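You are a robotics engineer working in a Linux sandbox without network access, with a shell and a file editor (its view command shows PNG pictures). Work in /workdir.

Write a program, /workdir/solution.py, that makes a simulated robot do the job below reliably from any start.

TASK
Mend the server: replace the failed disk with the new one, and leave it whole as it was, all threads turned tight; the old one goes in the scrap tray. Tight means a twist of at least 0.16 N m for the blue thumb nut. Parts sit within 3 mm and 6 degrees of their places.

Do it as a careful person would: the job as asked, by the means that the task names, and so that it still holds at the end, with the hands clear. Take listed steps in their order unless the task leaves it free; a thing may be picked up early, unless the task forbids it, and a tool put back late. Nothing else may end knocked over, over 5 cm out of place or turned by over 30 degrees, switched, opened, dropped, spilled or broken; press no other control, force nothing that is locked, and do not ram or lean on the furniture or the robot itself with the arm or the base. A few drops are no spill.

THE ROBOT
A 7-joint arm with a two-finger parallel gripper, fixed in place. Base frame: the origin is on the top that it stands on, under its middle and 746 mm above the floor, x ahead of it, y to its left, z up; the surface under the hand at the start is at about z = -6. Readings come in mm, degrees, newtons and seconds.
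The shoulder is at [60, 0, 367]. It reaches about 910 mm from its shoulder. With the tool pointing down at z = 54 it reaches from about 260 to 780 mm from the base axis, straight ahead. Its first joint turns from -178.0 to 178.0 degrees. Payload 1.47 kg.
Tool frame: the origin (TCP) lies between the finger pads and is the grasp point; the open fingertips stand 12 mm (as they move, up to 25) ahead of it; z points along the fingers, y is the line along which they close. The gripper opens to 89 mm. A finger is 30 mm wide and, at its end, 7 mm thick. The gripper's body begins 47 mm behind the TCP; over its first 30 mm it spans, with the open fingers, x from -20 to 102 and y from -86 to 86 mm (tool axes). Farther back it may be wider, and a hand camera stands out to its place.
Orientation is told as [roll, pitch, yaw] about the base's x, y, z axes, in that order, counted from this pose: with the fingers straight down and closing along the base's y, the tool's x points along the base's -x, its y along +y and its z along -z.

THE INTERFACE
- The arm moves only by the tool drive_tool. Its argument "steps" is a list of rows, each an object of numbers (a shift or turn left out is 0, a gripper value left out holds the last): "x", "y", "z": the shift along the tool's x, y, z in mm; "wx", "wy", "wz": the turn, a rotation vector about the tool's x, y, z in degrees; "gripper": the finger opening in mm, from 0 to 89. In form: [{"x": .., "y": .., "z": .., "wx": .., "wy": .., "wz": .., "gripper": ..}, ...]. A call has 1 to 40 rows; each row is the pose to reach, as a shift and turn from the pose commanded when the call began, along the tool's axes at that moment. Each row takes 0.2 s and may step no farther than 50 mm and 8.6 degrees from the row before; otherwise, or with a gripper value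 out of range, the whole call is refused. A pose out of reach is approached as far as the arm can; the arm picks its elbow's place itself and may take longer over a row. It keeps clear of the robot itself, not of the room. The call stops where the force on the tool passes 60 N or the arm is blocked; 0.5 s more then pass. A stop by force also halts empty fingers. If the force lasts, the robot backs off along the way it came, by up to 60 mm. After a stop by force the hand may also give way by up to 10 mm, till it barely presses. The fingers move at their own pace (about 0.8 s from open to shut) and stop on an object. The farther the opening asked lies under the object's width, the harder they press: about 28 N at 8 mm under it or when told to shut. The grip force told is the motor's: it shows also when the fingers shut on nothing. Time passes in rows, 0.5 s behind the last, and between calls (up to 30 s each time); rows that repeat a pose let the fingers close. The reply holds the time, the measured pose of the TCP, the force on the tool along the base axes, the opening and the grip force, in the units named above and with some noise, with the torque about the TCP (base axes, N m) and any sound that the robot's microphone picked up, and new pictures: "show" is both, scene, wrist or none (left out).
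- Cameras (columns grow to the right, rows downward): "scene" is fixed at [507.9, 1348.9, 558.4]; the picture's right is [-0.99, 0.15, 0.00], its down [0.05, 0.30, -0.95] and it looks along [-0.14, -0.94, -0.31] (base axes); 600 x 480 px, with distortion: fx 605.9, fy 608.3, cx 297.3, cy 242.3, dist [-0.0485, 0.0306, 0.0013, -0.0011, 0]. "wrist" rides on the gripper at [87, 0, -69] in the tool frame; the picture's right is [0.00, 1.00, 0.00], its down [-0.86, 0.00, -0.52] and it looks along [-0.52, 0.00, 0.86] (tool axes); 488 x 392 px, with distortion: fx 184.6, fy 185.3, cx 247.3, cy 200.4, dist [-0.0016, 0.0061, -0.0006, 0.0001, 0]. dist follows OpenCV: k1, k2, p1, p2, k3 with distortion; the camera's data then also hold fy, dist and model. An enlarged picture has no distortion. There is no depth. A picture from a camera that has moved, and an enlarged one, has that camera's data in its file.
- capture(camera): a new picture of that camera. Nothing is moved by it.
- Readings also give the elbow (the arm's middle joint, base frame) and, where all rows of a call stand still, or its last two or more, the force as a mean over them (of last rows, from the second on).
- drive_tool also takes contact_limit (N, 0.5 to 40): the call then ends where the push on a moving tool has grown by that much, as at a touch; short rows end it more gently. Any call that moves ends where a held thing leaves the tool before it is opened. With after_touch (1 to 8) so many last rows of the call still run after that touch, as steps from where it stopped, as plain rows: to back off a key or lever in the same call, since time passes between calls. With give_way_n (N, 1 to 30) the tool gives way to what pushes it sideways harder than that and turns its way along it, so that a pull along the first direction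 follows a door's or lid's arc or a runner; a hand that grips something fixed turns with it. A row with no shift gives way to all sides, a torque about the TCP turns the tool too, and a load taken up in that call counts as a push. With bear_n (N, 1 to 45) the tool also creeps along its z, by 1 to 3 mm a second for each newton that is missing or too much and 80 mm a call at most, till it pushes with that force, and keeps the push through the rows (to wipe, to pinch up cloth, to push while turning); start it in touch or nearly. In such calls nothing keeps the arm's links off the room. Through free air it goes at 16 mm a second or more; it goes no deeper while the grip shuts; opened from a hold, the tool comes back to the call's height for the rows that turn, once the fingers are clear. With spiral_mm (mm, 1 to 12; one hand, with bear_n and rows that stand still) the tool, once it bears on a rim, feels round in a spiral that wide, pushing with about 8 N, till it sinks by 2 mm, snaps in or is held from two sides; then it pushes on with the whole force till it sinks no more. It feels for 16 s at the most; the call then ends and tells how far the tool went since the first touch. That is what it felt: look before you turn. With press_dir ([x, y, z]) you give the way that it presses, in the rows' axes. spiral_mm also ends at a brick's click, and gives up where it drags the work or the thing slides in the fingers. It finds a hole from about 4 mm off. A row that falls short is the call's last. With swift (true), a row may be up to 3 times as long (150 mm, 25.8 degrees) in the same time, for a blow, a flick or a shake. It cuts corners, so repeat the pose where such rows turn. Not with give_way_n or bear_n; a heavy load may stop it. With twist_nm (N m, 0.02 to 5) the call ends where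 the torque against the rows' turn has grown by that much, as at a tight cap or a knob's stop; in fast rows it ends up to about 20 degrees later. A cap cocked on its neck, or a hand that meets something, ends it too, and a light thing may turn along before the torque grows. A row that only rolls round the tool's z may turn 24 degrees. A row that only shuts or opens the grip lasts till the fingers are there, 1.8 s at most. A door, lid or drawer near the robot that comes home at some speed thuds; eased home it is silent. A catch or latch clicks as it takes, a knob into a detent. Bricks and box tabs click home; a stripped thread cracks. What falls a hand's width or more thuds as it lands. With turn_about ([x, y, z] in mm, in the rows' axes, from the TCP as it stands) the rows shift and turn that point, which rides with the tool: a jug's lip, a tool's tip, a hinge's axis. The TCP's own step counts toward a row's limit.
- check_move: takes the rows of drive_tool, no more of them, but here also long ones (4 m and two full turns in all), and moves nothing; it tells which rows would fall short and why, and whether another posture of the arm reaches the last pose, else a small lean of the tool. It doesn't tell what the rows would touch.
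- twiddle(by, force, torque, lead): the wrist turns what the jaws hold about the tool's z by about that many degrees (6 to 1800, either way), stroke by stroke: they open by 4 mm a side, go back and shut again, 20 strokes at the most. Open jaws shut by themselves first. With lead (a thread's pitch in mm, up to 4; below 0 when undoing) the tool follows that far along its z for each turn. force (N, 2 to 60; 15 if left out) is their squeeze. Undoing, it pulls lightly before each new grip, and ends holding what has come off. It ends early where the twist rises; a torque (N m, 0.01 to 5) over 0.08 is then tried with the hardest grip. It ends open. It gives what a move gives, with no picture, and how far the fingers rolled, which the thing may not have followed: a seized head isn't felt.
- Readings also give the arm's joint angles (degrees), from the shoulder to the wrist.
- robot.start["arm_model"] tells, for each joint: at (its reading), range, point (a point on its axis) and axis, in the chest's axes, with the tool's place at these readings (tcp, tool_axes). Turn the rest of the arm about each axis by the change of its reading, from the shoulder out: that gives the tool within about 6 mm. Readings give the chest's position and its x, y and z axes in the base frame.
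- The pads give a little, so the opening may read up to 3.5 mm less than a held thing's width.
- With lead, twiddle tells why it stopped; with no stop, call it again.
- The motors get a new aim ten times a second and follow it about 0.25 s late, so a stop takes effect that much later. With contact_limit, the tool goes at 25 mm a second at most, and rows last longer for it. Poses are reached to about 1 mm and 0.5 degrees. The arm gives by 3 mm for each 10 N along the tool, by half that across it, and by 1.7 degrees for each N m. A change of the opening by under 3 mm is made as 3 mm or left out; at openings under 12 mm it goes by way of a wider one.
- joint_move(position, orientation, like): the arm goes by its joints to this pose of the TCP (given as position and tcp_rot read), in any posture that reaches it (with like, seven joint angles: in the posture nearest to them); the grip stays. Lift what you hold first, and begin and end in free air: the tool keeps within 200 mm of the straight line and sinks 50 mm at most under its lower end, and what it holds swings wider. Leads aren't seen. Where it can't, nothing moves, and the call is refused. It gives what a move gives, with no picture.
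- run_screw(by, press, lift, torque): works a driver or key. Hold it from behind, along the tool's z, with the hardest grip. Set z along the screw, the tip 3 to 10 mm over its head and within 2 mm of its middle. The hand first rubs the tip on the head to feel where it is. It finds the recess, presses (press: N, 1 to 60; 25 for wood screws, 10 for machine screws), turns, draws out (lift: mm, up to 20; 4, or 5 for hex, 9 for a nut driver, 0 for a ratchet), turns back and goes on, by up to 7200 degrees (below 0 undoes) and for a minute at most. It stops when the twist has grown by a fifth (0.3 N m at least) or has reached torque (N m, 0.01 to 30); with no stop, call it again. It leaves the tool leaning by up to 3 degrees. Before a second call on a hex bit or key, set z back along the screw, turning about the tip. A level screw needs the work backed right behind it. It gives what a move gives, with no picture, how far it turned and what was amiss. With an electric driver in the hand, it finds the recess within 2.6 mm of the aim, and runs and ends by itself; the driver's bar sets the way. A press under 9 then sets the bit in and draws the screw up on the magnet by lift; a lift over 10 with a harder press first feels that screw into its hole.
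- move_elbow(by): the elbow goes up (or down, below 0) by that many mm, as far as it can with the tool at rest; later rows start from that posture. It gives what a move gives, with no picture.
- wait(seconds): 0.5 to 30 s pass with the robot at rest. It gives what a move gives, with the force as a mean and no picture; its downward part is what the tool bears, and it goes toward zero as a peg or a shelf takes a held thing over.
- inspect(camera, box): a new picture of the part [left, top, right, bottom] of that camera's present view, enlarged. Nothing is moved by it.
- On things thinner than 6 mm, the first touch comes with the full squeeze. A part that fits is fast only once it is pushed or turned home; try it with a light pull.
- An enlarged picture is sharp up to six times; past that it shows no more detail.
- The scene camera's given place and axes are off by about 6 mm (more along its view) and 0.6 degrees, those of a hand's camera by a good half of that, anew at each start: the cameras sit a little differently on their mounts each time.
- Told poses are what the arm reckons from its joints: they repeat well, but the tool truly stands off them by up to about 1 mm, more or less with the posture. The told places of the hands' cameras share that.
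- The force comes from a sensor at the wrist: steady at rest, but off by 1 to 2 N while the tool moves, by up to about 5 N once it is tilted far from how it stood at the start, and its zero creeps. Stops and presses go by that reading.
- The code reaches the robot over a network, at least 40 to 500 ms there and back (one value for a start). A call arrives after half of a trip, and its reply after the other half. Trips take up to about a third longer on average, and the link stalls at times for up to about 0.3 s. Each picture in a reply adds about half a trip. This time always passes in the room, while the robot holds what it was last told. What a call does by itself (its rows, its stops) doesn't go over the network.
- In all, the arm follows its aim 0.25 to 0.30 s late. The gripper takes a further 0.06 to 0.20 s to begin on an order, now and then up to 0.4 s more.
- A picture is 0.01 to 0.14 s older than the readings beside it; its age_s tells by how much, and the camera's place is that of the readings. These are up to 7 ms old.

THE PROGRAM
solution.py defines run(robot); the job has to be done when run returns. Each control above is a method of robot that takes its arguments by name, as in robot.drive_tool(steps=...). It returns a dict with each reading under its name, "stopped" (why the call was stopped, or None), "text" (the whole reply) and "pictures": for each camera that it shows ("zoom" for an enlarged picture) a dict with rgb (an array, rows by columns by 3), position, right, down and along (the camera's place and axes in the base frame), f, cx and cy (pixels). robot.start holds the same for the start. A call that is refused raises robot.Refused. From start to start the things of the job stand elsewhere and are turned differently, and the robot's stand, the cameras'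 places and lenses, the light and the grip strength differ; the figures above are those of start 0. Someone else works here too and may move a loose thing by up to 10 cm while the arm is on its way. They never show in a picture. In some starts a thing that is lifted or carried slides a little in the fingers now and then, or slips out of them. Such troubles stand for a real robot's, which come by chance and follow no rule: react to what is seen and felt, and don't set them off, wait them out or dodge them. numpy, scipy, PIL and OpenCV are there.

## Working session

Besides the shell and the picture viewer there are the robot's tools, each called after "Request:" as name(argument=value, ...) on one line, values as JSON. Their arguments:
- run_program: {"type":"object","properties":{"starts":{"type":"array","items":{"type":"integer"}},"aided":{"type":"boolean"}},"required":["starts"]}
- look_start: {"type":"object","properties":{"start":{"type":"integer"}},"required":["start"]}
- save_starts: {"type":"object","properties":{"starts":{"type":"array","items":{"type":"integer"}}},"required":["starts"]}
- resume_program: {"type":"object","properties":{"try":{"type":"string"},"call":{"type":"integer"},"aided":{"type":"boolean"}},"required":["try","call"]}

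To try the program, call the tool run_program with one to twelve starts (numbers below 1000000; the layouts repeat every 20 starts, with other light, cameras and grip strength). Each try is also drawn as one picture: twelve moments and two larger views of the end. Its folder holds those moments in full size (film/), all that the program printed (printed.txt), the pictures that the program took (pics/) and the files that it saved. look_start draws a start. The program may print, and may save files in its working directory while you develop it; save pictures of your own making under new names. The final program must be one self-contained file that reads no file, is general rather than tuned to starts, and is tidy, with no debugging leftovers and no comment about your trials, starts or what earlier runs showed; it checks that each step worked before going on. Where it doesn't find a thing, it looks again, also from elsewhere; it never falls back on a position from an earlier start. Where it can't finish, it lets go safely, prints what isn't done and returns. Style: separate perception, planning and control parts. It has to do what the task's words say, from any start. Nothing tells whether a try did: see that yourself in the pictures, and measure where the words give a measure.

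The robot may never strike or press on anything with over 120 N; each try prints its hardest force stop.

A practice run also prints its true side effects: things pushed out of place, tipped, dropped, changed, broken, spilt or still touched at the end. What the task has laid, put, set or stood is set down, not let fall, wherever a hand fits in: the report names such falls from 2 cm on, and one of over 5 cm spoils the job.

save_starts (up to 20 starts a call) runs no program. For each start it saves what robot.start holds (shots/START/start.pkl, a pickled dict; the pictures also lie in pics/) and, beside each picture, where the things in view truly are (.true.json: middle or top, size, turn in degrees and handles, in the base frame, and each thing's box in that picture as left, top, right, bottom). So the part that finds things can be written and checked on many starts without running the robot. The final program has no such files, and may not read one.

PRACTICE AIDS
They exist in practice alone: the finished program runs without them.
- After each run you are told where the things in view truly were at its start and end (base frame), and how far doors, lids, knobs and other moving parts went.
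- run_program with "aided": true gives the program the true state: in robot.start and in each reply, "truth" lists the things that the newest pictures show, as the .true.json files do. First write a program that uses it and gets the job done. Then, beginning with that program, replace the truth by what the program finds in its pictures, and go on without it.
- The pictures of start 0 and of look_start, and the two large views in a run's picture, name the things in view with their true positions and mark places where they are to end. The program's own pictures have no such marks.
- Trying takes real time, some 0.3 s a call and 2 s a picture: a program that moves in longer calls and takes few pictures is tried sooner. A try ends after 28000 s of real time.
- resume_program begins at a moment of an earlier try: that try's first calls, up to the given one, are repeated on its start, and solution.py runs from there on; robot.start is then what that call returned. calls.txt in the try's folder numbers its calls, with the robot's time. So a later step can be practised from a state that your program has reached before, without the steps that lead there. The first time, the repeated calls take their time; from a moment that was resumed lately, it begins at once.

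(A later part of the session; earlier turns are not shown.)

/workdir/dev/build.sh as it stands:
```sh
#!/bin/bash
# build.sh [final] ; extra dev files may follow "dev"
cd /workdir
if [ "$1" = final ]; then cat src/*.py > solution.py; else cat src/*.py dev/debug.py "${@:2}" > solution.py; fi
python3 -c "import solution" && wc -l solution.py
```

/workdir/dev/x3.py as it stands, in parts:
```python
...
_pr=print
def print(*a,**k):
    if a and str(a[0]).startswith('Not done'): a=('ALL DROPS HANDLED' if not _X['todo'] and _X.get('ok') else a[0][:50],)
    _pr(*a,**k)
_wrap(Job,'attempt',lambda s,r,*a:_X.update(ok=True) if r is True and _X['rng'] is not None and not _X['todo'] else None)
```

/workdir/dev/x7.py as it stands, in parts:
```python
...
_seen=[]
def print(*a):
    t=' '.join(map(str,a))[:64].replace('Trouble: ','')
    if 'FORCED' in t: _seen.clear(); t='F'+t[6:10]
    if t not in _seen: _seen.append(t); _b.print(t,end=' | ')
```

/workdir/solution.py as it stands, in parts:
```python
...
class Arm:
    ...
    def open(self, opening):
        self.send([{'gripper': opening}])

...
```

Request:
run_program(starts=[0,1,2,3,4,5,7,8,9,10,12,14], aided=true)

```text
start 0: the program crashed; ended at 0 s after 0 calls; force stops 0; side effects: none; picture: runs/046_start0/film.png
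truly, at the start (base frame, mm): silver hood middle [389.0, 300.0, 124.0], turned -126.0 degrees; new disk middle [284.0, 191.0, 54.0], turned -126.0 degrees; blue thumb nut middle [423.0, 347.0, 157.0], turned 155.0 degrees; blue thumb nut middle [354.0, 253.0, 156.0], turned -91.0 degrees; scrap tray top [230.0, 100.0, 4.0], turned -126.0 degrees; server case middle [389.0, 300.0, 80.0], turned -126.0 degrees; small green work tray middle [397.0, 294.0, 11.0], turned -126.0 degrees
truly, at the end (base frame, mm): silver hood middle [389.0, 300.0, 124.0], turned -126.0 degrees; new disk middle [284.0, 191.0, 54.0], turned -126.0 degrees; blue thumb nut middle [423.0, 347.0, 157.0], turned 155.0 degrees; blue thumb nut middle [354.0, 253.0, 156.0], turned -91.0 degrees; scrap tray top [230.0, 100.0, 4.0], turned -126.0 degrees; server case middle [389.0, 300.0, 80.0], turned -126.0 degrees; small green work tray middle [397.0, 294.0, 11.0], turned -126.0 degrees
Traceback (most recent call last):
  File "solution.py", line 2243, in run
    try: _run(robot)
         ~~~~^^^^^^^
  File "solution.py", line 2163, in run
    while steps and job.attempt(*steps[0][1:]):
                    ~~~~~~~~~~~^^^^^^^^^^^^^^^
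  File "solution.py", line 2270, in _attempt
    if self.goes_well(step,*a): return True
       ~~~~~~~~~~~~~~^^^^^^^^^
  File "solution.py", line 2138, in goes_well
    step(*arguments)
    ~~~~^^^^^^^^^^^^
  File "solution.py", line 2182, in g
    if before: before(self,*a,**k)
               ~~~~~~^^^^^^^^^^^^^
  File "solution.py", line 2197, in <lambda>
    _wrap(Job,_n,lambda s,r,*a,_n=_n,**k:_log(' !!',_n,r) if isinstance(r,str) else None,lambda s,*a,_n=_n,**k:_log(' >',_n,*[x.name for x in a if isinstance(x,Thing)]))
                                                                                                               ~~~~^^^^^^^^^^^^^^^^^^^^^^^^^^^^^^^^^^^^^^^^^^^^^^^^^^^^^
  File "solution.py", line 2175, in _log
    with open('log.txt','a') as f: print(f'{t:7.1f}',*a,file=f)
                                   ~~~~~^^^^^^^^^^^^^^^^^^^^^^^
TypeError: print() got an unexpected keyword argument 'file'

During handling of the above exception, another exception occurred:

Traceback (most recent call last):
  File "solution.py", line 2244, in run
    except Exception: _log(_tb.format_exc()); print(_tb.format_exc()[-600:])
                      ~~~~^^^^^^^^^^^^^^^^^^
  File "solution.py", line 2175, in _log
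    with open('log.txt','a') as f: print(f'{t:7.1f}',*a,file=f)
                                   ~~~~~^^^^^^^^^^^^^^^^^^^^^^^
TypeError: print() got an unexpected keyword argument 'file'

start 1: the program crashed; ended at 0 s after 0 calls; force stops 0; side effects: none; picture: runs/046_start1/film.png
truly, at the start (base frame, mm): silver hood middle [400.0, -339.0, 122.0], turned -77.0 degrees; new disk middle [415.0, -489.0, 52.0], turned -77.0 degrees; blue thumb nut middle [386.0, -282.0, 153.0], turned -77.0 degrees; blue thumb nut middle [413.0, -395.0, 153.0], turned -77.0 degrees; scrap tray top [449.0, -589.0, 2.0], turned -77.0 degrees; server leaflet middle [668.0, -217.0, 124.0], turned -81.0 degrees; server case middle [400.0, -339.0, 78.0], turned -77.0 degrees; small green work tray middle [409.0, -337.0, 9.0], turned -77.0 degrees
truly, at the end (base frame, mm): silver hood middle [400.0, -339.0, 122.0], turned -77.0 degrees; new disk middle [415.0, -489.0, 52.0], turned -77.0 degrees; blue thumb nut middle [386.0, -282.0, 153.0], turned -77.0 degrees; blue thumb nut middle [413.0, -395.0, 153.0], turned -77.0 degrees; scrap tray top [449.0, -589.0, 2.0], turned -77.0 degrees; server leaflet middle [668.0, -217.0, 124.0], turned -81.0 degrees; server case middle [400.0, -339.0, 78.0], turned -77.0 degrees; small green work tray middle [409.0, -337.0, 9.0], turned -77.0 degrees
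Traceback (most recent call last):
  File "solution.py", line 2243, in run
    try: _run(robot)
         ~~~~^^^^^^^
  File "solution.py", line 2163, in run
    while steps and job.attempt(*steps[0][1:]):
                    ~~~~~~~~~~~^^^^^^^^^^^^^^^
  File "solution.py", line 2270, in _attempt
    if self.goes_well(step,*a): return True
       ~~~~~~~~~~~~~~^^^^^^^^^
  File "solution.py", line 2138, in goes_well
    step(*arguments)
    ~~~~^^^^^^^^^^^^
  File "solution.py", line 2182, in g
    if before: before(self,*a,**k)
               ~~~~~~^^^^^^^^^^^^^
  File "solution.py", line 2197, in <lambda>
    _wrap(Job,_n,lambda s,r,*a,_n=_n,**k:_log(' !!',_n,r) if isinstance(r,str) else None,lambda s,*a,_n=_n,**k:_log(' >',_n,*[x.name for x in a if isinstance(x,Thing)]))
                                                                                                               ~~~~^^^^^^^^^^^^^^^^^^^^^^^^^^^^^^^^^^^^^^^^^^^^^^^^^^^^^
  File "solution.py", line 2175, in _log
    with open('log.txt','a') as f: print(f'{t:7.1f}',*a,file=f)
                                   ~~~~~^^^^^^^^^^^^^^^^^^^^^^^
TypeError: print() got an unexpected keyword argument 'file'

During handling of the above exception, another exception occurred:

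Traceback (most recent call last):
  File "solution.py", line 2244, in run
    except Exception: _log(_tb.format_exc()); print(_tb.format_exc()[-600:])
                      ~~~~^^^^^^^^^^^^^^^^^^
  File "solution.py", line 2175, in _log
    with open('log.txt','a') as f: print(f'{t:7.1f}',*a,file=f)
                                   ~~~~~^^^^^^^^^^^^^^^^^^^^^^^
TypeError: print() got an unexpected keyword argument 'file'

start 2: the program crashed; ended at 0 s after 0 calls; force stops 0; side effects: none; picture: runs/046_start2/film.png
truly, at the start (base frame, mm): silver hood middle [501.0, -157.0, 130.0], turned -179.0 degrees; new disk middle [351.0, -139.0, 59.0], turned -179.0 degrees; blue thumb nut middle [559.0, -157.0, 162.0], turned 2.0 degrees; blue thumb nut middle [443.0, -158.0, 162.0], turned -99.0 degrees; scrap tray top [246.0, -150.0, 9.0], turned -179.0 degrees; server leaflet middle [565.0, -434.0, 132.0], turned -176.0 degrees; server case middle [501.0, -157.0, 85.0], turned -179.0 degrees; scrap tray middle [246.0, -150.0, 20.0], turned -179.0 degrees; small green work tray middle [501.0, -167.0, 16.0], turned -179.0 degrees
truly, at the end (base frame, mm): silver hood middle [501.0, -157.0, 130.0], turned -179.0 degrees; new disk middle [351.0, -139.0, 59.0], turned -179.0 degrees; blue thumb nut middle [559.0, -157.0, 162.0], turned 2.0 degrees; blue thumb nut middle [443.0, -158.0, 162.0], turned -99.0 degrees; scrap tray top [246.0, -150.0, 9.0], turned -179.0 degrees; server leaflet middle [565.0, -434.0, 132.0], turned -176.0 degrees; server case middle [501.0, -157.0, 85.0], turned -179.0 degrees; scrap tray middle [246.0, -150.0, 20.0], turned -179.0 degrees; small green work tray middle [501.0, -167.0, 16.0], turned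 -179.0 degrees
Traceback (most recent call last):
  File "solution.py", line 2243, in run
    try: _run(robot)
         ~~~~^^^^^^^
  File "solution.py", line 2163, in run
    while steps and job.attempt(*steps[0][1:]):
                    ~~~~~~~~~~~^^^^^^^^^^^^^^^
  File "solution.py", line 2270, in _attempt
    if self.goes_well(step,*a): return True
       ~~~~~~~~~~~~~~^^^^^^^^^
  File "solution.py", line 2138, in goes_well
    step(*arguments)
    ~~~~^^^^^^^^^^^^
  File "solution.py", line 2182, in g
    if before: before(self,*a,**k)
               ~~~~~~^^^^^^^^^^^^^
  File "solution.py", line 2197, in <lambda>
    _wrap(Job,_n,lambda s,r,*a,_n=_n,**k:_log(' !!',_n,r) if isinstance(r,str) else None,lambda s,*a,_n=_n,**k:_log(' >',_n,*[x.name for x in a if isinstance(x,Thing)]))
                                                                                                               ~~~~^^^^^^^^^^^^^^^^^^^^^^^^^^^^^^^^^^^^^^^^^^^^^^^^^^^^^
  File "solution.py", line 2175, in _log
    with open('log.txt','a') as f: print(f'{t:7.1f}',*a,file=f)
                                   ~~~~~^^^^^^^^^^^^^^^^^^^^^^^
TypeError: print() got an unexpected keyword argument 'file'

During handling of the above exception, another exception occurred:

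Traceback (most recent call last):
  File "solution.py", line 2244, in run
    except Exception: _log(_tb.format_exc()); print(_tb.format_exc()[-600:])
                      ~~~~^^^^^^^^^^^^^^^^^^
  File "solution.py", line 2175, in _log
    with open('log.txt','a') as f: print(f'{t:7.1f}',*a,file=f)
                                   ~~~~~^^^^^^^^^^^^^^^^^^^^^^^
TypeError: print() got an unexpected keyword argument 'file'

start 3: the program crashed; ended at 6 s after 1 calls; force stops 0; side effects: none; picture: runs/046_start3/film.png
truly, at the start (base frame, mm): silver hood middle [488.0, -177.0, 127.0], turned 175.0 degrees; new disk middle [341.0, -144.0, 57.0], turned 175.0 degrees; blue thumb nut middle [546.0, -183.0, 159.0], turned 175.0 degrees; blue thumb nut middle [430.0, -172.0, 159.0], turned 175.0 degrees; scrap tray top [235.0, -144.0, 7.0], turned 175.0 degrees; server case middle [488.0, -177.0, 83.0], turned 175.0 degrees
truly, at the end (base frame, mm): silver hood middle [488.0, -177.0, 127.0], turned 175.0 degrees; new disk middle [341.0, -144.0, 57.0], turned 175.0 degrees; blue thumb nut middle [546.0, -183.0, 159.0], turned 175.0 degrees; blue thumb nut middle [430.0, -172.0, 159.0], turned 175.0 degrees; scrap tray top [235.0, -144.0, 7.0], turned 175.0 degrees; server case middle [488.0, -177.0, 83.0], turned 175.0 degrees
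   self.goes_well(arm.move, drawn_in(raised(arm.aim, height - arm.aim[2, 3])), tool)
    ~~~~~~~~~~~~~~^^^^^^^^^^^^^^^^^^^^^^^^^^^^^^^^^^^^^^^^^^^^^^^^^^^^^^^^^^^^^^^^^^^
  File "solution.py", line 2138, in goes_well
    step(*arguments)
    ~~~~^^^^^^^^^^^^
  File "solution.py", line 1267, in move
    self.follow(self.route(stops, step), opening)
    ~~~~~~~~~~~^^^^^^^^^^^^^^^^^^^^^^^^^^^^^^^^^^
  File "solution.py", line 1246, in follow
    if self.send(rows, **limits):
       ~~~~~~~~~^^^^^^^^^^^^^^^^
  File "solution.py", line 2187, in g
    if after: after(self,r,*a,**k)
              ~~~~~^^^^^^^^^^^^^^^
  File "solution.py", line 2191, in _sent
    q=s.reply; _log('    send',len(rows),{a:round(float(b),1) for a,b in rows[-1].items() if abs(b)>.3},k or '','->',_rel(s.tool),'F',q['force'],'Tz',q['torque'][2],'g',q['grip_width'],'j',*[round(a) for a in q['joint angles']],(q['stopped'] or '').replace('stopped in row','STOP').replace('the force on the tool changed by as much as was asked','touch').replace('the torque grew by the amount asked','twist').split(';')[0][:70],q.get('heard',''))
               ~~~~^^^^^^^^^^^^^^^^^^^^^^^^^^^^^^^^^^^^^^^^^^^^^^^^^^^^^^^^^^^^^^^^^^^^^^^^^^^^^^^^^^^^^^^^^^^^^^^^^^^^^^^^^^^^^^^^^^^^^^^^^^^^^^^^^^^^^^^^^^^^^^^^^^^^^^^^^^^^^^^^^^^^^^^^^^^^^^^^^^^^^^^^^^^^^^^^^^^^^^^^^^^^^^^^^^^^^^^^^^^^^^^^^^^^^^^^^^^^^^^^^^^^^^^^^^^^^^^^^^^^^^^^^^^^^^^^^^^^^^^^^^^^^^^^^^^^^^^^^^^^^^^^^^^^^^^^^^^^^^^^^^^^^^^^^^^^^^^^^^^^^^^^^^^^^^^^^^^^^^^^^^^^^^^^^^^^^^^^^^^^^^^^^^^^^^^^^^^^^^^^^^^^^^^^^^^^^^^^^^^^^^^^^^^^
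  File "solution.py", line 2175, in _log
    with open('log.txt','a') as f: print(f'{t:7.1f}',*a,file=f)
                                   ~~~~~^^^^^^^^^^^^^^^^^^^^^^^
TypeError: print() got an unexpected keyword argument 'file'

During handling of the above exception, another exception occurred:

Traceback (most recent call last):
  File "solution.py", line 2244, in run
    except Exception: _log(_tb.format_exc()); print(_tb.format_exc()[-600:])
                      ~~~~^^^^^^^^^^^^^^^^^^
  File "solution.py", line 2175, in _log
    with open('log.txt','a') as f: print(f'{t:7.1f}',*a,file=f)
                                   ~~~~~^^^^^^^^^^^^^^^^^^^^^^^
TypeError: print() got an unexpected keyword argument 'file'

start 4: the program crashed; ended at 0 s after 0 calls; force stops 0; side effects: none; picture: runs/046_start4/film.png
truly, at the start (base frame, mm): silver hood middle [401.0, -303.0, 128.0], turned -59.0 degrees; new disk middle [462.0, -442.0, 57.0], turned -59.0 degrees; blue thumb nut middle [371.0, -254.0, 159.0], turned -59.0 degrees; blue thumb nut middle [431.0, -353.0, 159.0], turned -59.0 degrees; scrap tray top [525.0, -526.0, 7.0], turned -59.0 degrees; server case middle [401.0, -303.0, 83.0], turned -59.0 degrees; small green work tray middle [410.0, -298.0, 14.0], turned -59.0 degrees
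truly, at the end (base frame, mm): silver hood middle [401.0, -303.0, 128.0], turned -59.0 degrees; new disk middle [462.0, -442.0, 57.0], turned -59.0 degrees; blue thumb nut middle [371.0, -254.0, 159.0], turned -59.0 degrees; blue thumb nut middle [431.0, -353.0, 159.0], turned -59.0 degrees; scrap tray top [525.0, -526.0, 7.0], turned -59.0 degrees; server case middle [401.0, -303.0, 83.0], turned -59.0 degrees; small green work tray middle [410.0, -298.0, 14.0], turned -59.0 degrees
Traceback (most recent call last):
  File "solution.py", line 2243, in run
    try: _run(robot)
         ~~~~^^^^^^^
  File "solution.py", line 2163, in run
    while steps and job.attempt(*steps[0][1:]):
                    ~~~~~~~~~~~^^^^^^^^^^^^^^^
  File "solution.py", line 2270, in _attempt
    if self.goes_well(step,*a): return True
       ~~~~~~~~~~~~~~^^^^^^^^^
  File "solution.py", line 2138, in goes_well
    step(*arguments)
    ~~~~^^^^^^^^^^^^
  File "solution.py", line 2182, in g
    if before: before(self,*a,**k)
               ~~~~~~^^^^^^^^^^^^^
  File "solution.py", line 2197, in <lambda>
    _wrap(Job,_n,lambda s,r,*a,_n=_n,**k:_log(' !!',_n,r) if isinstance(r,str) else None,lambda s,*a,_n=_n,**k:_log(' >',_n,*[x.name for x in a if isinstance(x,Thing)]))
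                                                                                                               ~~~~^^^^^^^^^^^^^^^^^^^^^^^^^^^^^^^^^^^^^^^^^^^^^^^^^^^^^
  File "solution.py", line 2175, in _log
    with open('log.txt','a') as f: print(f'{t:7.1f}',*a,file=f)
                                   ~~~~~^^^^^^^^^^^^^^^^^^^^^^^
TypeError: print() got an unexpected keyword argument 'file'

During handling of the above exception, another exception occurred:

Traceback (most recent call last):
  File "solution.py", line 2244, in run
    except Exception: _log(_tb.format_exc()); print(_tb.format_exc()[-600:])
                      ~~~~^^^^^^^^^^^^^^^^^^
  File "solution.py", line 2175, in _log
    with open('log.txt','a') as f: print(f'{t:7.1f}',*a,file=f)
                                   ~~~~~^^^^^^^^^^^^^^^^^^^^^^^
TypeError: print() got an unexpected keyword argument 'file'

start 5: the program crashed; ended at 6 s after 1 calls; force stops 0; side effects: none; picture: runs/046_start5/film.png
truly, at the start (base frame, mm): silver hood middle [538.0, -179.0, 125.0], turned -171.0 degrees; new disk middle [387.0, -182.0, 54.0], turned -171.0 degrees; blue thumb nut middle [595.0, -170.0, 157.0], turned -110.0 degrees; blue thumb nut middle [481.0, -188.0, 157.0], turned 46.0 degrees; scrap tray top [285.0, -208.0, 4.0], turned -171.0 degrees; server case middle [538.0, -179.0, 80.0], turned -171.0 degrees; scrap tray middle [285.0, -208.0, 15.0], turned -171.0 degrees
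truly, at the end (base frame, mm): silver hood middle [538.0, -179.0, 125.0], turned -171.0 degrees; new disk middle [387.0, -182.0, 54.0], turned -171.0 degrees; blue thumb nut middle [595.0, -170.0, 157.0], turned -110.0 degrees; blue thumb nut middle [481.0, -188.0, 157.0], turned 46.0 degrees; scrap tray top [285.0, -208.0, 4.0], turned -171.0 degrees; server case middle [538.0, -179.0, 80.0], turned -171.0 degrees; scrap tray middle [285.0, -208.0, 15.0], turned -171.0 degrees
   self.goes_well(arm.move, drawn_in(raised(arm.aim, height - arm.aim[2, 3])), tool)
    ~~~~~~~~~~~~~~^^^^^^^^^^^^^^^^^^^^^^^^^^^^^^^^^^^^^^^^^^^^^^^^^^^^^^^^^^^^^^^^^^^
  File "solution.py", line 2138, in goes_well
    step(*arguments)
    ~~~~^^^^^^^^^^^^
  File "solution.py", line 1267, in move
    self.follow(self.route(stops, step), opening)
    ~~~~~~~~~~~^^^^^^^^^^^^^^^^^^^^^^^^^^^^^^^^^^
  File "solution.py", line 1246, in follow
    if self.send(rows, **limits):
       ~~~~~~~~~^^^^^^^^^^^^^^^^
  File "solution.py", line 2187, in g
    if after: after(self,r,*a,**k)
              ~~~~~^^^^^^^^^^^^^^^
  File "solution.py", line 2191, in _sent
    q=s.reply; _log('    send',len(rows),{a:round(float(b),1) for a,b in rows[-1].items() if abs(b)>.3},k or '','->',_rel(s.tool),'F',q['force'],'Tz',q['torque'][2],'g',q['grip_width'],'j',*[round(a) for a in q['joint angles']],(q['stopped'] or '').replace('stopped in row','STOP').replace('the force on the tool changed by as much as was asked','touch').replace('the torque grew by the amount asked','twist').split(';')[0][:70],q.get('heard',''))
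               ~~~~^^^^^^^^^^^^^^^^^^^^^^^^^^^^^^^^^^^^^^^^^^^^^^^^^^^^^^^^^^^^^^^^^^^^^^^^^^^^^^^^^^^^^^^^^^^^^^^^^^^^^^^^^^^^^^^^^^^^^^^^^^^^^^^^^^^^^^^^^^^^^^^^^^^^^^^^^^^^^^^^^^^^^^^^^^^^^^^^^^^^^^^^^^^^^^^^^^^^^^^^^^^^^^^^^^^^^^^^^^^^^^^^^^^^^^^^^^^^^^^^^^^^^^^^^^^^^^^^^^^^^^^^^^^^^^^^^^^^^^^^^^^^^^^^^^^^^^^^^^^^^^^^^^^^^^^^^^^^^^^^^^^^^^^^^^^^^^^^^^^^^^^^^^^^^^^^^^^^^^^^^^^^^^^^^^^^^^^^^^^^^^^^^^^^^^^^^^^^^^^^^^^^^^^^^^^^^^^^^^^^^^^^^^^^
  File "solution.py", line 2175, in _log
    with open('log.txt','a') as f: print(f'{t:7.1f}',*a,file=f)
                                   ~~~~~^^^^^^^^^^^^^^^^^^^^^^^
TypeError: print() got an unexpected keyword argument 'file'

During handling of the above exception, another exception occurred:

Traceback (most recent call last):
  File "solution.py", line 2244, in run
    except Exception: _log(_tb.format_exc()); print(_tb.format_exc()[-600:])
                      ~~~~^^^^^^^^^^^^^^^^^^
  File "solution.py", line 2175, in _log
    with open('log.txt','a') as f: print(f'{t:7.1f}',*a,file=f)
                                   ~~~~~^^^^^^^^^^^^^^^^^^^^^^^
TypeError: print() got an unexpected keyword argument 'file'

start 7: the program crashed; ended at 0 s after 0 calls; force stops 0; side effects: none; picture: runs/046_start7/film.png
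truly, at the start (base frame, mm): silver hood middle [304.0, -399.0, 126.0], turned -82.0 degrees; new disk middle [306.0, -551.0, 56.0], turned -82.0 degrees; blue thumb nut middle [296.0, -342.0, 158.0], turned -39.0 degrees; blue thumb nut middle [312.0, -457.0, 159.0], turned -106.0 degrees; scrap tray top [331.0, -653.0, 6.0], turned -82.0 degrees; server case middle [304.0, -399.0, 82.0], turned -82.0 degrees
truly, at the end (base frame, mm): silver hood middle [304.0, -399.0, 126.0], turned -82.0 degrees; new disk middle [306.0, -551.0, 56.0], turned -82.0 degrees; blue thumb nut middle [296.0, -342.0, 158.0], turned -39.0 degrees; blue thumb nut middle [312.0, -457.0, 159.0], turned -106.0 degrees; scrap tray top [331.0, -653.0, 6.0], turned -82.0 degrees; server case middle [304.0, -399.0, 82.0], turned -82.0 degrees
Traceback (most recent call last):
  File "solution.py", line 2243, in run
    try: _run(robot)
         ~~~~^^^^^^^
  File "solution.py", line 2163, in run
    while steps and job.attempt(*steps[0][1:]):
                    ~~~~~~~~~~~^^^^^^^^^^^^^^^
  File "solution.py", line 2270, in _attempt
    if self.goes_well(step,*a): return True
       ~~~~~~~~~~~~~~^^^^^^^^^
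  File "solution.py", line 2138, in goes_well
    step(*arguments)
    ~~~~^^^^^^^^^^^^
  File "solution.py", line 2182, in g
    if before: before(self,*a,**k)
               ~~~~~~^^^^^^^^^^^^^
  File "solution.py", line 2197, in <lambda>
    _wrap(Job,_n,lambda s,r,*a,_n=_n,**k:_log(' !!',_n,r) if isinstance(r,str) else None,lambda s,*a,_n=_n,**k:_log(' >',_n,*[x.name for x in a if isinstance(x,Thing)]))
                                                                                                               ~~~~^^^^^^^^^^^^^^^^^^^^^^^^^^^^^^^^^^^^^^^^^^^^^^^^^^^^^
  File "solution.py", line 2175, in _log
    with open('log.txt','a') as f: print(f'{t:7.1f}',*a,file=f)
                                   ~~~~~^^^^^^^^^^^^^^^^^^^^^^^
TypeError: print() got an unexpected keyword argument 'file'

During handling of the above exception, another exception occurred:

Traceback (most recent call last):
  File "solution.py", line 2244, in run
    except Exception: _log(_tb.format_exc()); print(_tb.format_exc()[-600:])
                      ~~~~^^^^^^^^^^^^^^^^^^
  File "solution.py", line 2175, in _log
    with open('log.txt','a') as f: print(f'{t:7.1f}',*a,file=f)
                                   ~~~~~^^^^^^^^^^^^^^^^^^^^^^^
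TypeError: print() got an unexpected keyword argument 'file'

start 8: the program crashed; ended at 0 s after 0 calls; force stops 0; side effects: none; picture: runs/046_start8/film.png
truly, at the start (base frame, mm): silver hood middle [436.0, -275.0, 127.0], turned -59.0 degrees; new disk middle [495.0, -414.0, 56.0], turned -59.0 degrees; blue thumb nut middle [406.0, -225.0, 158.0], turned -59.0 degrees; blue thumb nut middle [465.0, -325.0, 158.0], turned -59.0 degrees; scrap tray top [557.0, -499.0, 6.0], turned -59.0 degrees; server case middle [436.0, -275.0, 82.0], turned -59.0 degrees; small green work tray middle [444.0, -270.0, 13.0], turned -59.0 degrees; scrap tray middle [557.0, -499.0, 17.0], turned -59.0 degrees; server leaflet middle [654.0, -43.0, 129.0], turned -61.0 degrees
truly, at the end (base frame, mm): silver hood middle [436.0, -275.0, 127.0], turned -59.0 degrees; new disk middle [495.0, -414.0, 56.0], turned -59.0 degrees; blue thumb nut middle [406.0, -225.0, 158.0], turned -59.0 degrees; blue thumb nut middle [465.0, -325.0, 158.0], turned -59.0 degrees; scrap tray top [557.0, -499.0, 6.0], turned -59.0 degrees; server case middle [436.0, -275.0, 82.0], turned -59.0 degrees; small green work tray middle [444.0, -270.0, 13.0], turned -59.0 degrees; scrap tray middle [557.0, -499.0, 17.0], turned -59.0 degrees; server leaflet middle [654.0, -43.0, 129.0], turned -61.0 degrees
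Traceback (most recent call last):
  File "solution.py", line 2243, in run
    try: _run(robot)
         ~~~~^^^^^^^
  File "solution.py", line 2163, in run
    while steps and job.attempt(*steps[0][1:]):
                    ~~~~~~~~~~~^^^^^^^^^^^^^^^
  File "solution.py", line 2270, in _attempt
    if self.goes_well(step,*a): return True
       ~~~~~~~~~~~~~~^^^^^^^^^
  File "solution.py", line 2138, in goes_well
    step(*arguments)
    ~~~~^^^^^^^^^^^^
  File "solution.py", line 2182, in g
    if before: before(self,*a,**k)
               ~~~~~~^^^^^^^^^^^^^
  File "solution.py", line 2197, in <lambda>
    _wrap(Job,_n,lambda s,r,*a,_n=_n,**k:_log(' !!',_n,r) if isinstance(r,str) else None,lambda s,*a,_n=_n,**k:_log(' >',_n,*[x.name for x in a if isinstance(x,Thing)]))
                                                                                                               ~~~~^^^^^^^^^^^^^^^^^^^^^^^^^^^^^^^^^^^^^^^^^^^^^^^^^^^^^
  File "solution.py", line 2175, in _log
    with open('log.txt','a') as f: print(f'{t:7.1f}',*a,file=f)
                                   ~~~~~^^^^^^^^^^^^^^^^^^^^^^^
TypeError: print() got an unexpected keyword argument 'file'

During handling of the above exception, another exception occurred:

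Traceback (most recent call last):
  File "solution.py", line 2244, in run
    except Exception: _log(_tb.format_exc()); print(_tb.format_exc()[-600:])
                      ~~~~^^^^^^^^^^^^^^^^^^
  File "solution.py", line 2175, in _log
    with open('log.txt','a') as f: print(f'{t:7.1f}',*a,file=f)
                                   ~~~~~^^^^^^^^^^^^^^^^^^^^^^^
TypeError: print() got an unexpected keyword argument 'file'

start 9: the program crashed; ended at 6 s after 1 calls; force stops 0; side effects: none; picture: runs/046_start9/film.png
truly, at the start (base frame, mm): silver hood middle [395.0, -269.0, 130.0], turned 180.0 degrees; new disk middle [246.0, -247.0, 59.0], turned 180.0 degrees; blue thumb nut middle [453.0, -269.0, 161.0], turned 180.0 degrees; blue thumb nut middle [337.0, -268.0, 161.0], turned -90.0 degrees
truly, at the end (base frame, mm): silver hood middle [395.0, -269.0, 130.0], turned 180.0 degrees; new disk middle [246.0, -247.0, 59.0], turned 180.0 degrees; blue thumb nut middle [453.0, -269.0, 161.0], turned 180.0 degrees; blue thumb nut middle [337.0, -268.0, 161.0], turned -90.0 degrees; scrap tray top [141.0, -256.0, 9.0], turned 180.0 degrees
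   self.goes_well(arm.move, drawn_in(raised(arm.aim, height - arm.aim[2, 3])), tool)
    ~~~~~~~~~~~~~~^^^^^^^^^^^^^^^^^^^^^^^^^^^^^^^^^^^^^^^^^^^^^^^^^^^^^^^^^^^^^^^^^^^
  File "solution.py", line 2138, in goes_well
    step(*arguments)
    ~~~~^^^^^^^^^^^^
  File "solution.py", line 1267, in move
    self.follow(self.route(stops, step), opening)
    ~~~~~~~~~~~^^^^^^^^^^^^^^^^^^^^^^^^^^^^^^^^^^
  File "solution.py", line 1246, in follow
    if self.send(rows, **limits):
       ~~~~~~~~~^^^^^^^^^^^^^^^^
  File "solution.py", line 2187, in g
    if after: after(self,r,*a,**k)
              ~~~~~^^^^^^^^^^^^^^^
  File "solution.py", line 2191, in _sent
    q=s.reply; _log('    send',len(rows),{a:round(float(b),1) for a,b in rows[-1].items() if abs(b)>.3},k or '','->',_rel(s.tool),'F',q['force'],'Tz',q['torque'][2],'g',q['grip_width'],'j',*[round(a) for a in q['joint angles']],(q['stopped'] or '').replace('stopped in row','STOP').replace('the force on the tool changed by as much as was asked','touch').replace('the torque grew by the amount asked','twist').split(';')[0][:70],q.get('heard',''))
               ~~~~^^^^^^^^^^^^^^^^^^^^^^^^^^^^^^^^^^^^^^^^^^^^^^^^^^^^^^^^^^^^^^^^^^^^^^^^^^^^^^^^^^^^^^^^^^^^^^^^^^^^^^^^^^^^^^^^^^^^^^^^^^^^^^^^^^^^^^^^^^^^^^^^^^^^^^^^^^^^^^^^^^^^^^^^^^^^^^^^^^^^^^^^^^^^^^^^^^^^^^^^^^^^^^^^^^^^^^^^^^^^^^^^^^^^^^^^^^^^^^^^^^^^^^^^^^^^^^^^^^^^^^^^^^^^^^^^^^^^^^^^^^^^^^^^^^^^^^^^^^^^^^^^^^^^^^^^^^^^^^^^^^^^^^^^^^^^^^^^^^^^^^^^^^^^^^^^^^^^^^^^^^^^^^^^^^^^^^^^^^^^^^^^^^^^^^^^^^^^^^^^^^^^^^^^^^^^^^^^^^^^^^^^^^^^
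  File "solution.py", line 2175, in _log
    with open('log.txt','a') as f: print(f'{t:7.1f}',*a,file=f)
                                   ~~~~~^^^^^^^^^^^^^^^^^^^^^^^
TypeError: print() got an unexpected keyword argument 'file'

During handling of the above exception, another exception occurred:

Traceback (most recent call last):
  File "solution.py", line 2244, in run
    except Exception: _log(_tb.format_exc()); print(_tb.format_exc()[-600:])
                      ~~~~^^^^^^^^^^^^^^^^^^
  File "solution.py", line 2175, in _log
    with open('log.txt','a') as f: print(f'{t:7.1f}',*a,file=f)
                                   ~~~~~^^^^^^^^^^^^^^^^^^^^^^^
TypeError: print() got an unexpected keyword argument 'file'

start 10: the program crashed; ended at 5 s after 1 calls; force stops 0; side effects: none; picture: runs/046_start10/film.png
truly, at the start (base frame, mm): silver hood middle [497.0, -176.0, 124.0], turned -173.0 degrees; new disk middle [346.0, -174.0, 53.0], turned -173.0 degrees; blue thumb nut middle [555.0, -169.0, 155.0], turned -173.0 degrees; blue thumb nut middle [440.0, -183.0, 156.0], turned 119.0 degrees; scrap tray top [243.0, -197.0, 3.0], turned -173.0 degrees; server case middle [497.0, -176.0, 79.0], turned -173.0 degrees; small green work tray middle [499.0, -186.0, 10.0], turned -173.0 degrees; scrap tray middle [243.0, -197.0, 14.0], turned -173.0 degrees
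truly, at the end (base frame, mm): silver hood middle [497.0, -176.0, 124.0], turned -173.0 degrees; new disk middle [346.0, -174.0, 53.0], turned -173.0 degrees; blue thumb nut middle [555.0, -169.0, 155.0], turned -173.0 degrees; blue thumb nut middle [440.0, -183.0, 156.0], turned 119.0 degrees; scrap tray top [243.0, -197.0, 3.0], turned -173.0 degrees; server case middle [497.0, -176.0, 79.0], turned -173.0 degrees; small green work tray middle [499.0, -186.0, 10.0], turned -173.0 degrees; scrap tray middle [243.0, -197.0, 14.0], turned -173.0 degrees
   self.goes_well(arm.move, drawn_in(raised(arm.aim, height - arm.aim[2, 3])), tool)
    ~~~~~~~~~~~~~~^^^^^^^^^^^^^^^^^^^^^^^^^^^^^^^^^^^^^^^^^^^^^^^^^^^^^^^^^^^^^^^^^^^
  File "solution.py", line 2138, in goes_well
    step(*arguments)
    ~~~~^^^^^^^^^^^^
  File "solution.py", line 1267, in move
    self.follow(self.route(stops, step), opening)
    ~~~~~~~~~~~^^^^^^^^^^^^^^^^^^^^^^^^^^^^^^^^^^
  File "solution.py", line 1246, in follow
    if self.send(rows, **limits):
       ~~~~~~~~~^^^^^^^^^^^^^^^^
  File "solution.py", line 2187, in g
    if after: after(self,r,*a,**k)
              ~~~~~^^^^^^^^^^^^^^^
  File "solution.py", line 2191, in _sent
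    q=s.reply; _log('    send',len(rows),{a:round(float(b),1) for a,b in rows[-1].items() if abs(b)>.3},k or '','->',_rel(s.tool),'F',q['force'],'Tz',q['torque'][2],'g',q['grip_width'],'j',*[round(a) for a in q['joint angles']],(q['stopped'] or '').replace('stopped in row','STOP').replace('the force on the tool changed by as much as was asked','touch').replace('the torque grew by the amount asked','twist').split(';')[0][:70],q.get('heard',''))
               ~~~~^^^^^^^^^^^^^^^^^^^^^^^^^^^^^^^^^^^^^^^^^^^^^^^^^^^^^^^^^^^^^^^^^^^^^^^^^^^^^^^^^^^^^^^^^^^^^^^^^^^^^^^^^^^^^^^^^^^^^^^^^^^^^^^^^^^^^^^^^^^^^^^^^^^^^^^^^^^^^^^^^^^^^^^^^^^^^^^^^^^^^^^^^^^^^^^^^^^^^^^^^^^^^^^^^^^^^^^^^^^^^^^^^^^^^^^^^^^^^^^^^^^^^^^^^^^^^^^^^^^^^^^^^^^^^^^^^^^^^^^^^^^^^^^^^^^^^^^^^^^^^^^^^^^^^^^^^^^^^^^^^^^^^^^^^^^^^^^^^^^^^^^^^^^^^^^^^^^^^^^^^^^^^^^^^^^^^^^^^^^^^^^^^^^^^^^^^^^^^^^^^^^^^^^^^^^^^^^^^^^^^^^^^^^^
  File "solution.py", line 2175, in _log
    with open('log.txt','a') as f: print(f'{t:7.1f}',*a,file=f)
                                   ~~~~~^^^^^^^^^^^^^^^^^^^^^^^
TypeError: print() got an unexpected keyword argument 'file'

During handling of the above exception, another exception occurred:

Traceback (most recent call last):
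  File "solution.py", line 2244, in run
    except Exception: _log(_tb.format_exc()); print(_tb.format_exc()[-600:])
                      ~~~~^^^^^^^^^^^^^^^^^^
  File "solution.py", line 2175, in _log
    with open('log.txt','a') as f: print(f'{t:7.1f}',*a,file=f)
                                   ~~~~~^^^^^^^^^^^^^^^^^^^^^^^
TypeError: print() got an unexpected keyword argument 'file'

start 12: the program crashed; ended at 0 s after 0 calls; force stops 0; side effects: none; picture: runs/046_start12/film.png
truly, at the start (base frame, mm): silver hood middle [513.0, -74.0, 124.0], turned -172.0 degrees; new disk middle [361.0, -75.0, 54.0], turned -172.0 degrees; blue thumb nut middle [570.0, -65.0, 155.0], turned -50.0 degrees; blue thumb nut middle [455.0, -82.0, 156.0], turned 96.0 degrees; scrap tray top [259.0, -100.0, 4.0], turned -172.0 degrees
truly, at the end (base frame, mm): silver hood middle [513.0, -74.0, 124.0], turned -172.0 degrees; new disk middle [361.0, -75.0, 54.0], turned -172.0 degrees; blue thumb nut middle [570.0, -65.0, 155.0], turned -50.0 degrees; blue thumb nut middle [455.0, -82.0, 156.0], turned 96.0 degrees; scrap tray top [259.0, -100.0, 4.0], turned -172.0 degrees
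Traceback (most recent call last):
  File "solution.py", line 2243, in run
    try: _run(robot)
         ~~~~^^^^^^^
  File "solution.py", line 2163, in run
    while steps and job.attempt(*steps[0][1:]):
                    ~~~~~~~~~~~^^^^^^^^^^^^^^^
  File "solution.py", line 2270, in _attempt
    if self.goes_well(step,*a): return True
       ~~~~~~~~~~~~~~^^^^^^^^^
  File "solution.py", line 2138, in goes_well
    step(*arguments)
    ~~~~^^^^^^^^^^^^
  File "solution.py", line 2182, in g
    if before: before(self,*a,**k)
               ~~~~~~^^^^^^^^^^^^^
  File "solution.py", line 2197, in <lambda>
    _wrap(Job,_n,lambda s,r,*a,_n=_n,**k:_log(' !!',_n,r) if isinstance(r,str) else None,lambda s,*a,_n=_n,**k:_log(' >',_n,*[x.name for x in a if isinstance(x,Thing)]))
                                                                                                               ~~~~^^^^^^^^^^^^^^^^^^^^^^^^^^^^^^^^^^^^^^^^^^^^^^^^^^^^^
  File "solution.py", line 2175, in _log
    with open('log.txt','a') as f: print(f'{t:7.1f}',*a,file=f)
                                   ~~~~~^^^^^^^^^^^^^^^^^^^^^^^
TypeError: print() got an unexpected keyword argument 'file'

During handling of the above exception, another exception occurred:

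Traceback (most recent call last):
  File "solution.py", line 2244, in run
    except Exception: _log(_tb.format_exc()); print(_tb.format_exc()[-600:])
                      ~~~~^^^^^^^^^^^^^^^^^^
  File "solution.py", line 2175, in _log
    with open('log.txt','a') as f: print(f'{t:7.1f}',*a,file=f)
                                   ~~~~~^^^^^^^^^^^^^^^^^^^^^^^
TypeError: print() got an unexpected keyword argument 'file'

start 14: the program crashed; ended at 6 s after 1 calls; force stops 0; side effects: none; picture: runs/046_start14/film.png
truly, at the start (base frame, mm): silver hood middle [304.0, 370.0, 125.0], turned 40.0 degrees; new disk middle [431.0, 452.0, 55.0], turned 40.0 degrees; blue thumb nut middle [259.0, 333.0, 157.0], turned 74.0 degrees; blue thumb nut middle [348.0, 408.0, 158.0], turned 31.0 degrees; scrap tray top [505.0, 527.0, 5.0], turned 40.0 degrees
truly, at the end (base frame, mm): silver hood middle [304.0, 370.0, 125.0], turned 40.0 degrees; new disk middle [431.0, 452.0, 55.0], turned 40.0 degrees; blue thumb nut middle [259.0, 333.0, 157.0], turned 74.0 degrees; blue thumb nut middle [348.0, 408.0, 158.0], turned 31.0 degrees; scrap tray top [505.0, 527.0, 5.0], turned 40.0 degrees
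   self.goes_well(arm.move, drawn_in(raised(arm.aim, height - arm.aim[2, 3])), tool)
    ~~~~~~~~~~~~~~^^^^^^^^^^^^^^^^^^^^^^^^^^^^^^^^^^^^^^^^^^^^^^^^^^^^^^^^^^^^^^^^^^^
  File "solution.py", line 2138, in goes_well
    step(*arguments)
    ~~~~^^^^^^^^^^^^
  File "solution.py", line 1267, in move
    self.follow(self.route(stops, step), opening)
    ~~~~~~~~~~~^^^^^^^^^^^^^^^^^^^^^^^^^^^^^^^^^^
  File "solution.py", line 1246, in follow
    if self.send(rows, **limits):
       ~~~~~~~~~^^^^^^^^^^^^^^^^
  File "solution.py", line 2187, in g
    if after: after(self,r,*a,**k)
              ~~~~~^^^^^^^^^^^^^^^
  File "solution.py", line 2191, in _sent
    q=s.reply; _log('    send',len(rows),{a:round(float(b),1) for a,b in rows[-1].items() if abs(b)>.3},k or '','->',_rel(s.tool),'F',q['force'],'Tz',q['torque'][2],'g',q['grip_width'],'j',*[round(a) for a in q['joint angles']],(q['stopped'] or '').replace('stopped in row','STOP').replace('the force on the tool changed by as much as was asked','touch').replace('the torque grew by the amount asked','twist').split(';')[0][:70],q.get('heard',''))
               ~~~~^^^^^^^^^^^^^^^^^^^^^^^^^^^^^^^^^^^^^^^^^^^^^^^^^^^^^^^^^^^^^^^^^^^^^^^^^^^^^^^^^^^^^^^^^^^^^^^^^^^^^^^^^^^^^^^^^^^^^^^^^^^^^^^^^^^^^^^^^^^^^^^^^^^^^^^^^^^^^^^^^^^^^^^^^^^^^^^^^^^^^^^^^^^^^^^^^^^^^^^^^^^^^^^^^^^^^^^^^^^^^^^^^^^^^^^^^^^^^^^^^^^^^^^^^^^^^^^^^^^^^^^^^^^^^^^^^^^^^^^^^^^^^^^^^^^^^^^^^^^^^^^^^^^^^^^^^^^^^^^^^^^^^^^^^^^^^^^^^^^^^^^^^^^^^^^^^^^^^^^^^^^^^^^^^^^^^^^^^^^^^^^^^^^^^^^^^^^^^^^^^^^^^^^^^^^^^^^^^^^^^^^^^^^^
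  File "solution.py", line 2175, in _log
    with open('log.txt','a') as f: print(f'{t:7.1f}',*a,file=f)
                                   ~~~~~^^^^^^^^^^^^^^^^^^^^^^^
TypeError: print() got an unexpected keyword argument 'file'

During handling of the above exception, another exception occurred:

Traceback (most recent call last):
  File "solution.py", line 2244, in run
    except Exception: _log(_tb.format_exc()); print(_tb.format_exc()[-600:])
                      ~~~~^^^^^^^^^^^^^^^^^^
  File "solution.py", line 2175, in _log
    with open('log.txt','a') as f: print(f'{t:7.1f}',*a,file=f)
                                   ~~~~~^^^^^^^^^^^^^^^^^^^^^^^
TypeError: print() got an unexpected keyword argument 'file'
```

```bash
cd /workdir; python3 - <<'E'
s=open('/workdir/dev/x7.py').read()
s=s.replace("def print(*a):\n","def print(*a,**k):\n    if k: return _b.print(*a,**k)\n")
open('/workdir/dev/x7.py','w').write(s)
E
dev/build.sh dev dev/x7.py; cd /tmp && python3 -c "
import sys; sys.path.insert(0,'/workdir')
import solution as s
s.print('a',1); s.print('x',file=sys.stderr); s.print('Trouble: FORCED new disk.')"
```

```text
2284 solution.py
a 1 | F new | x
```

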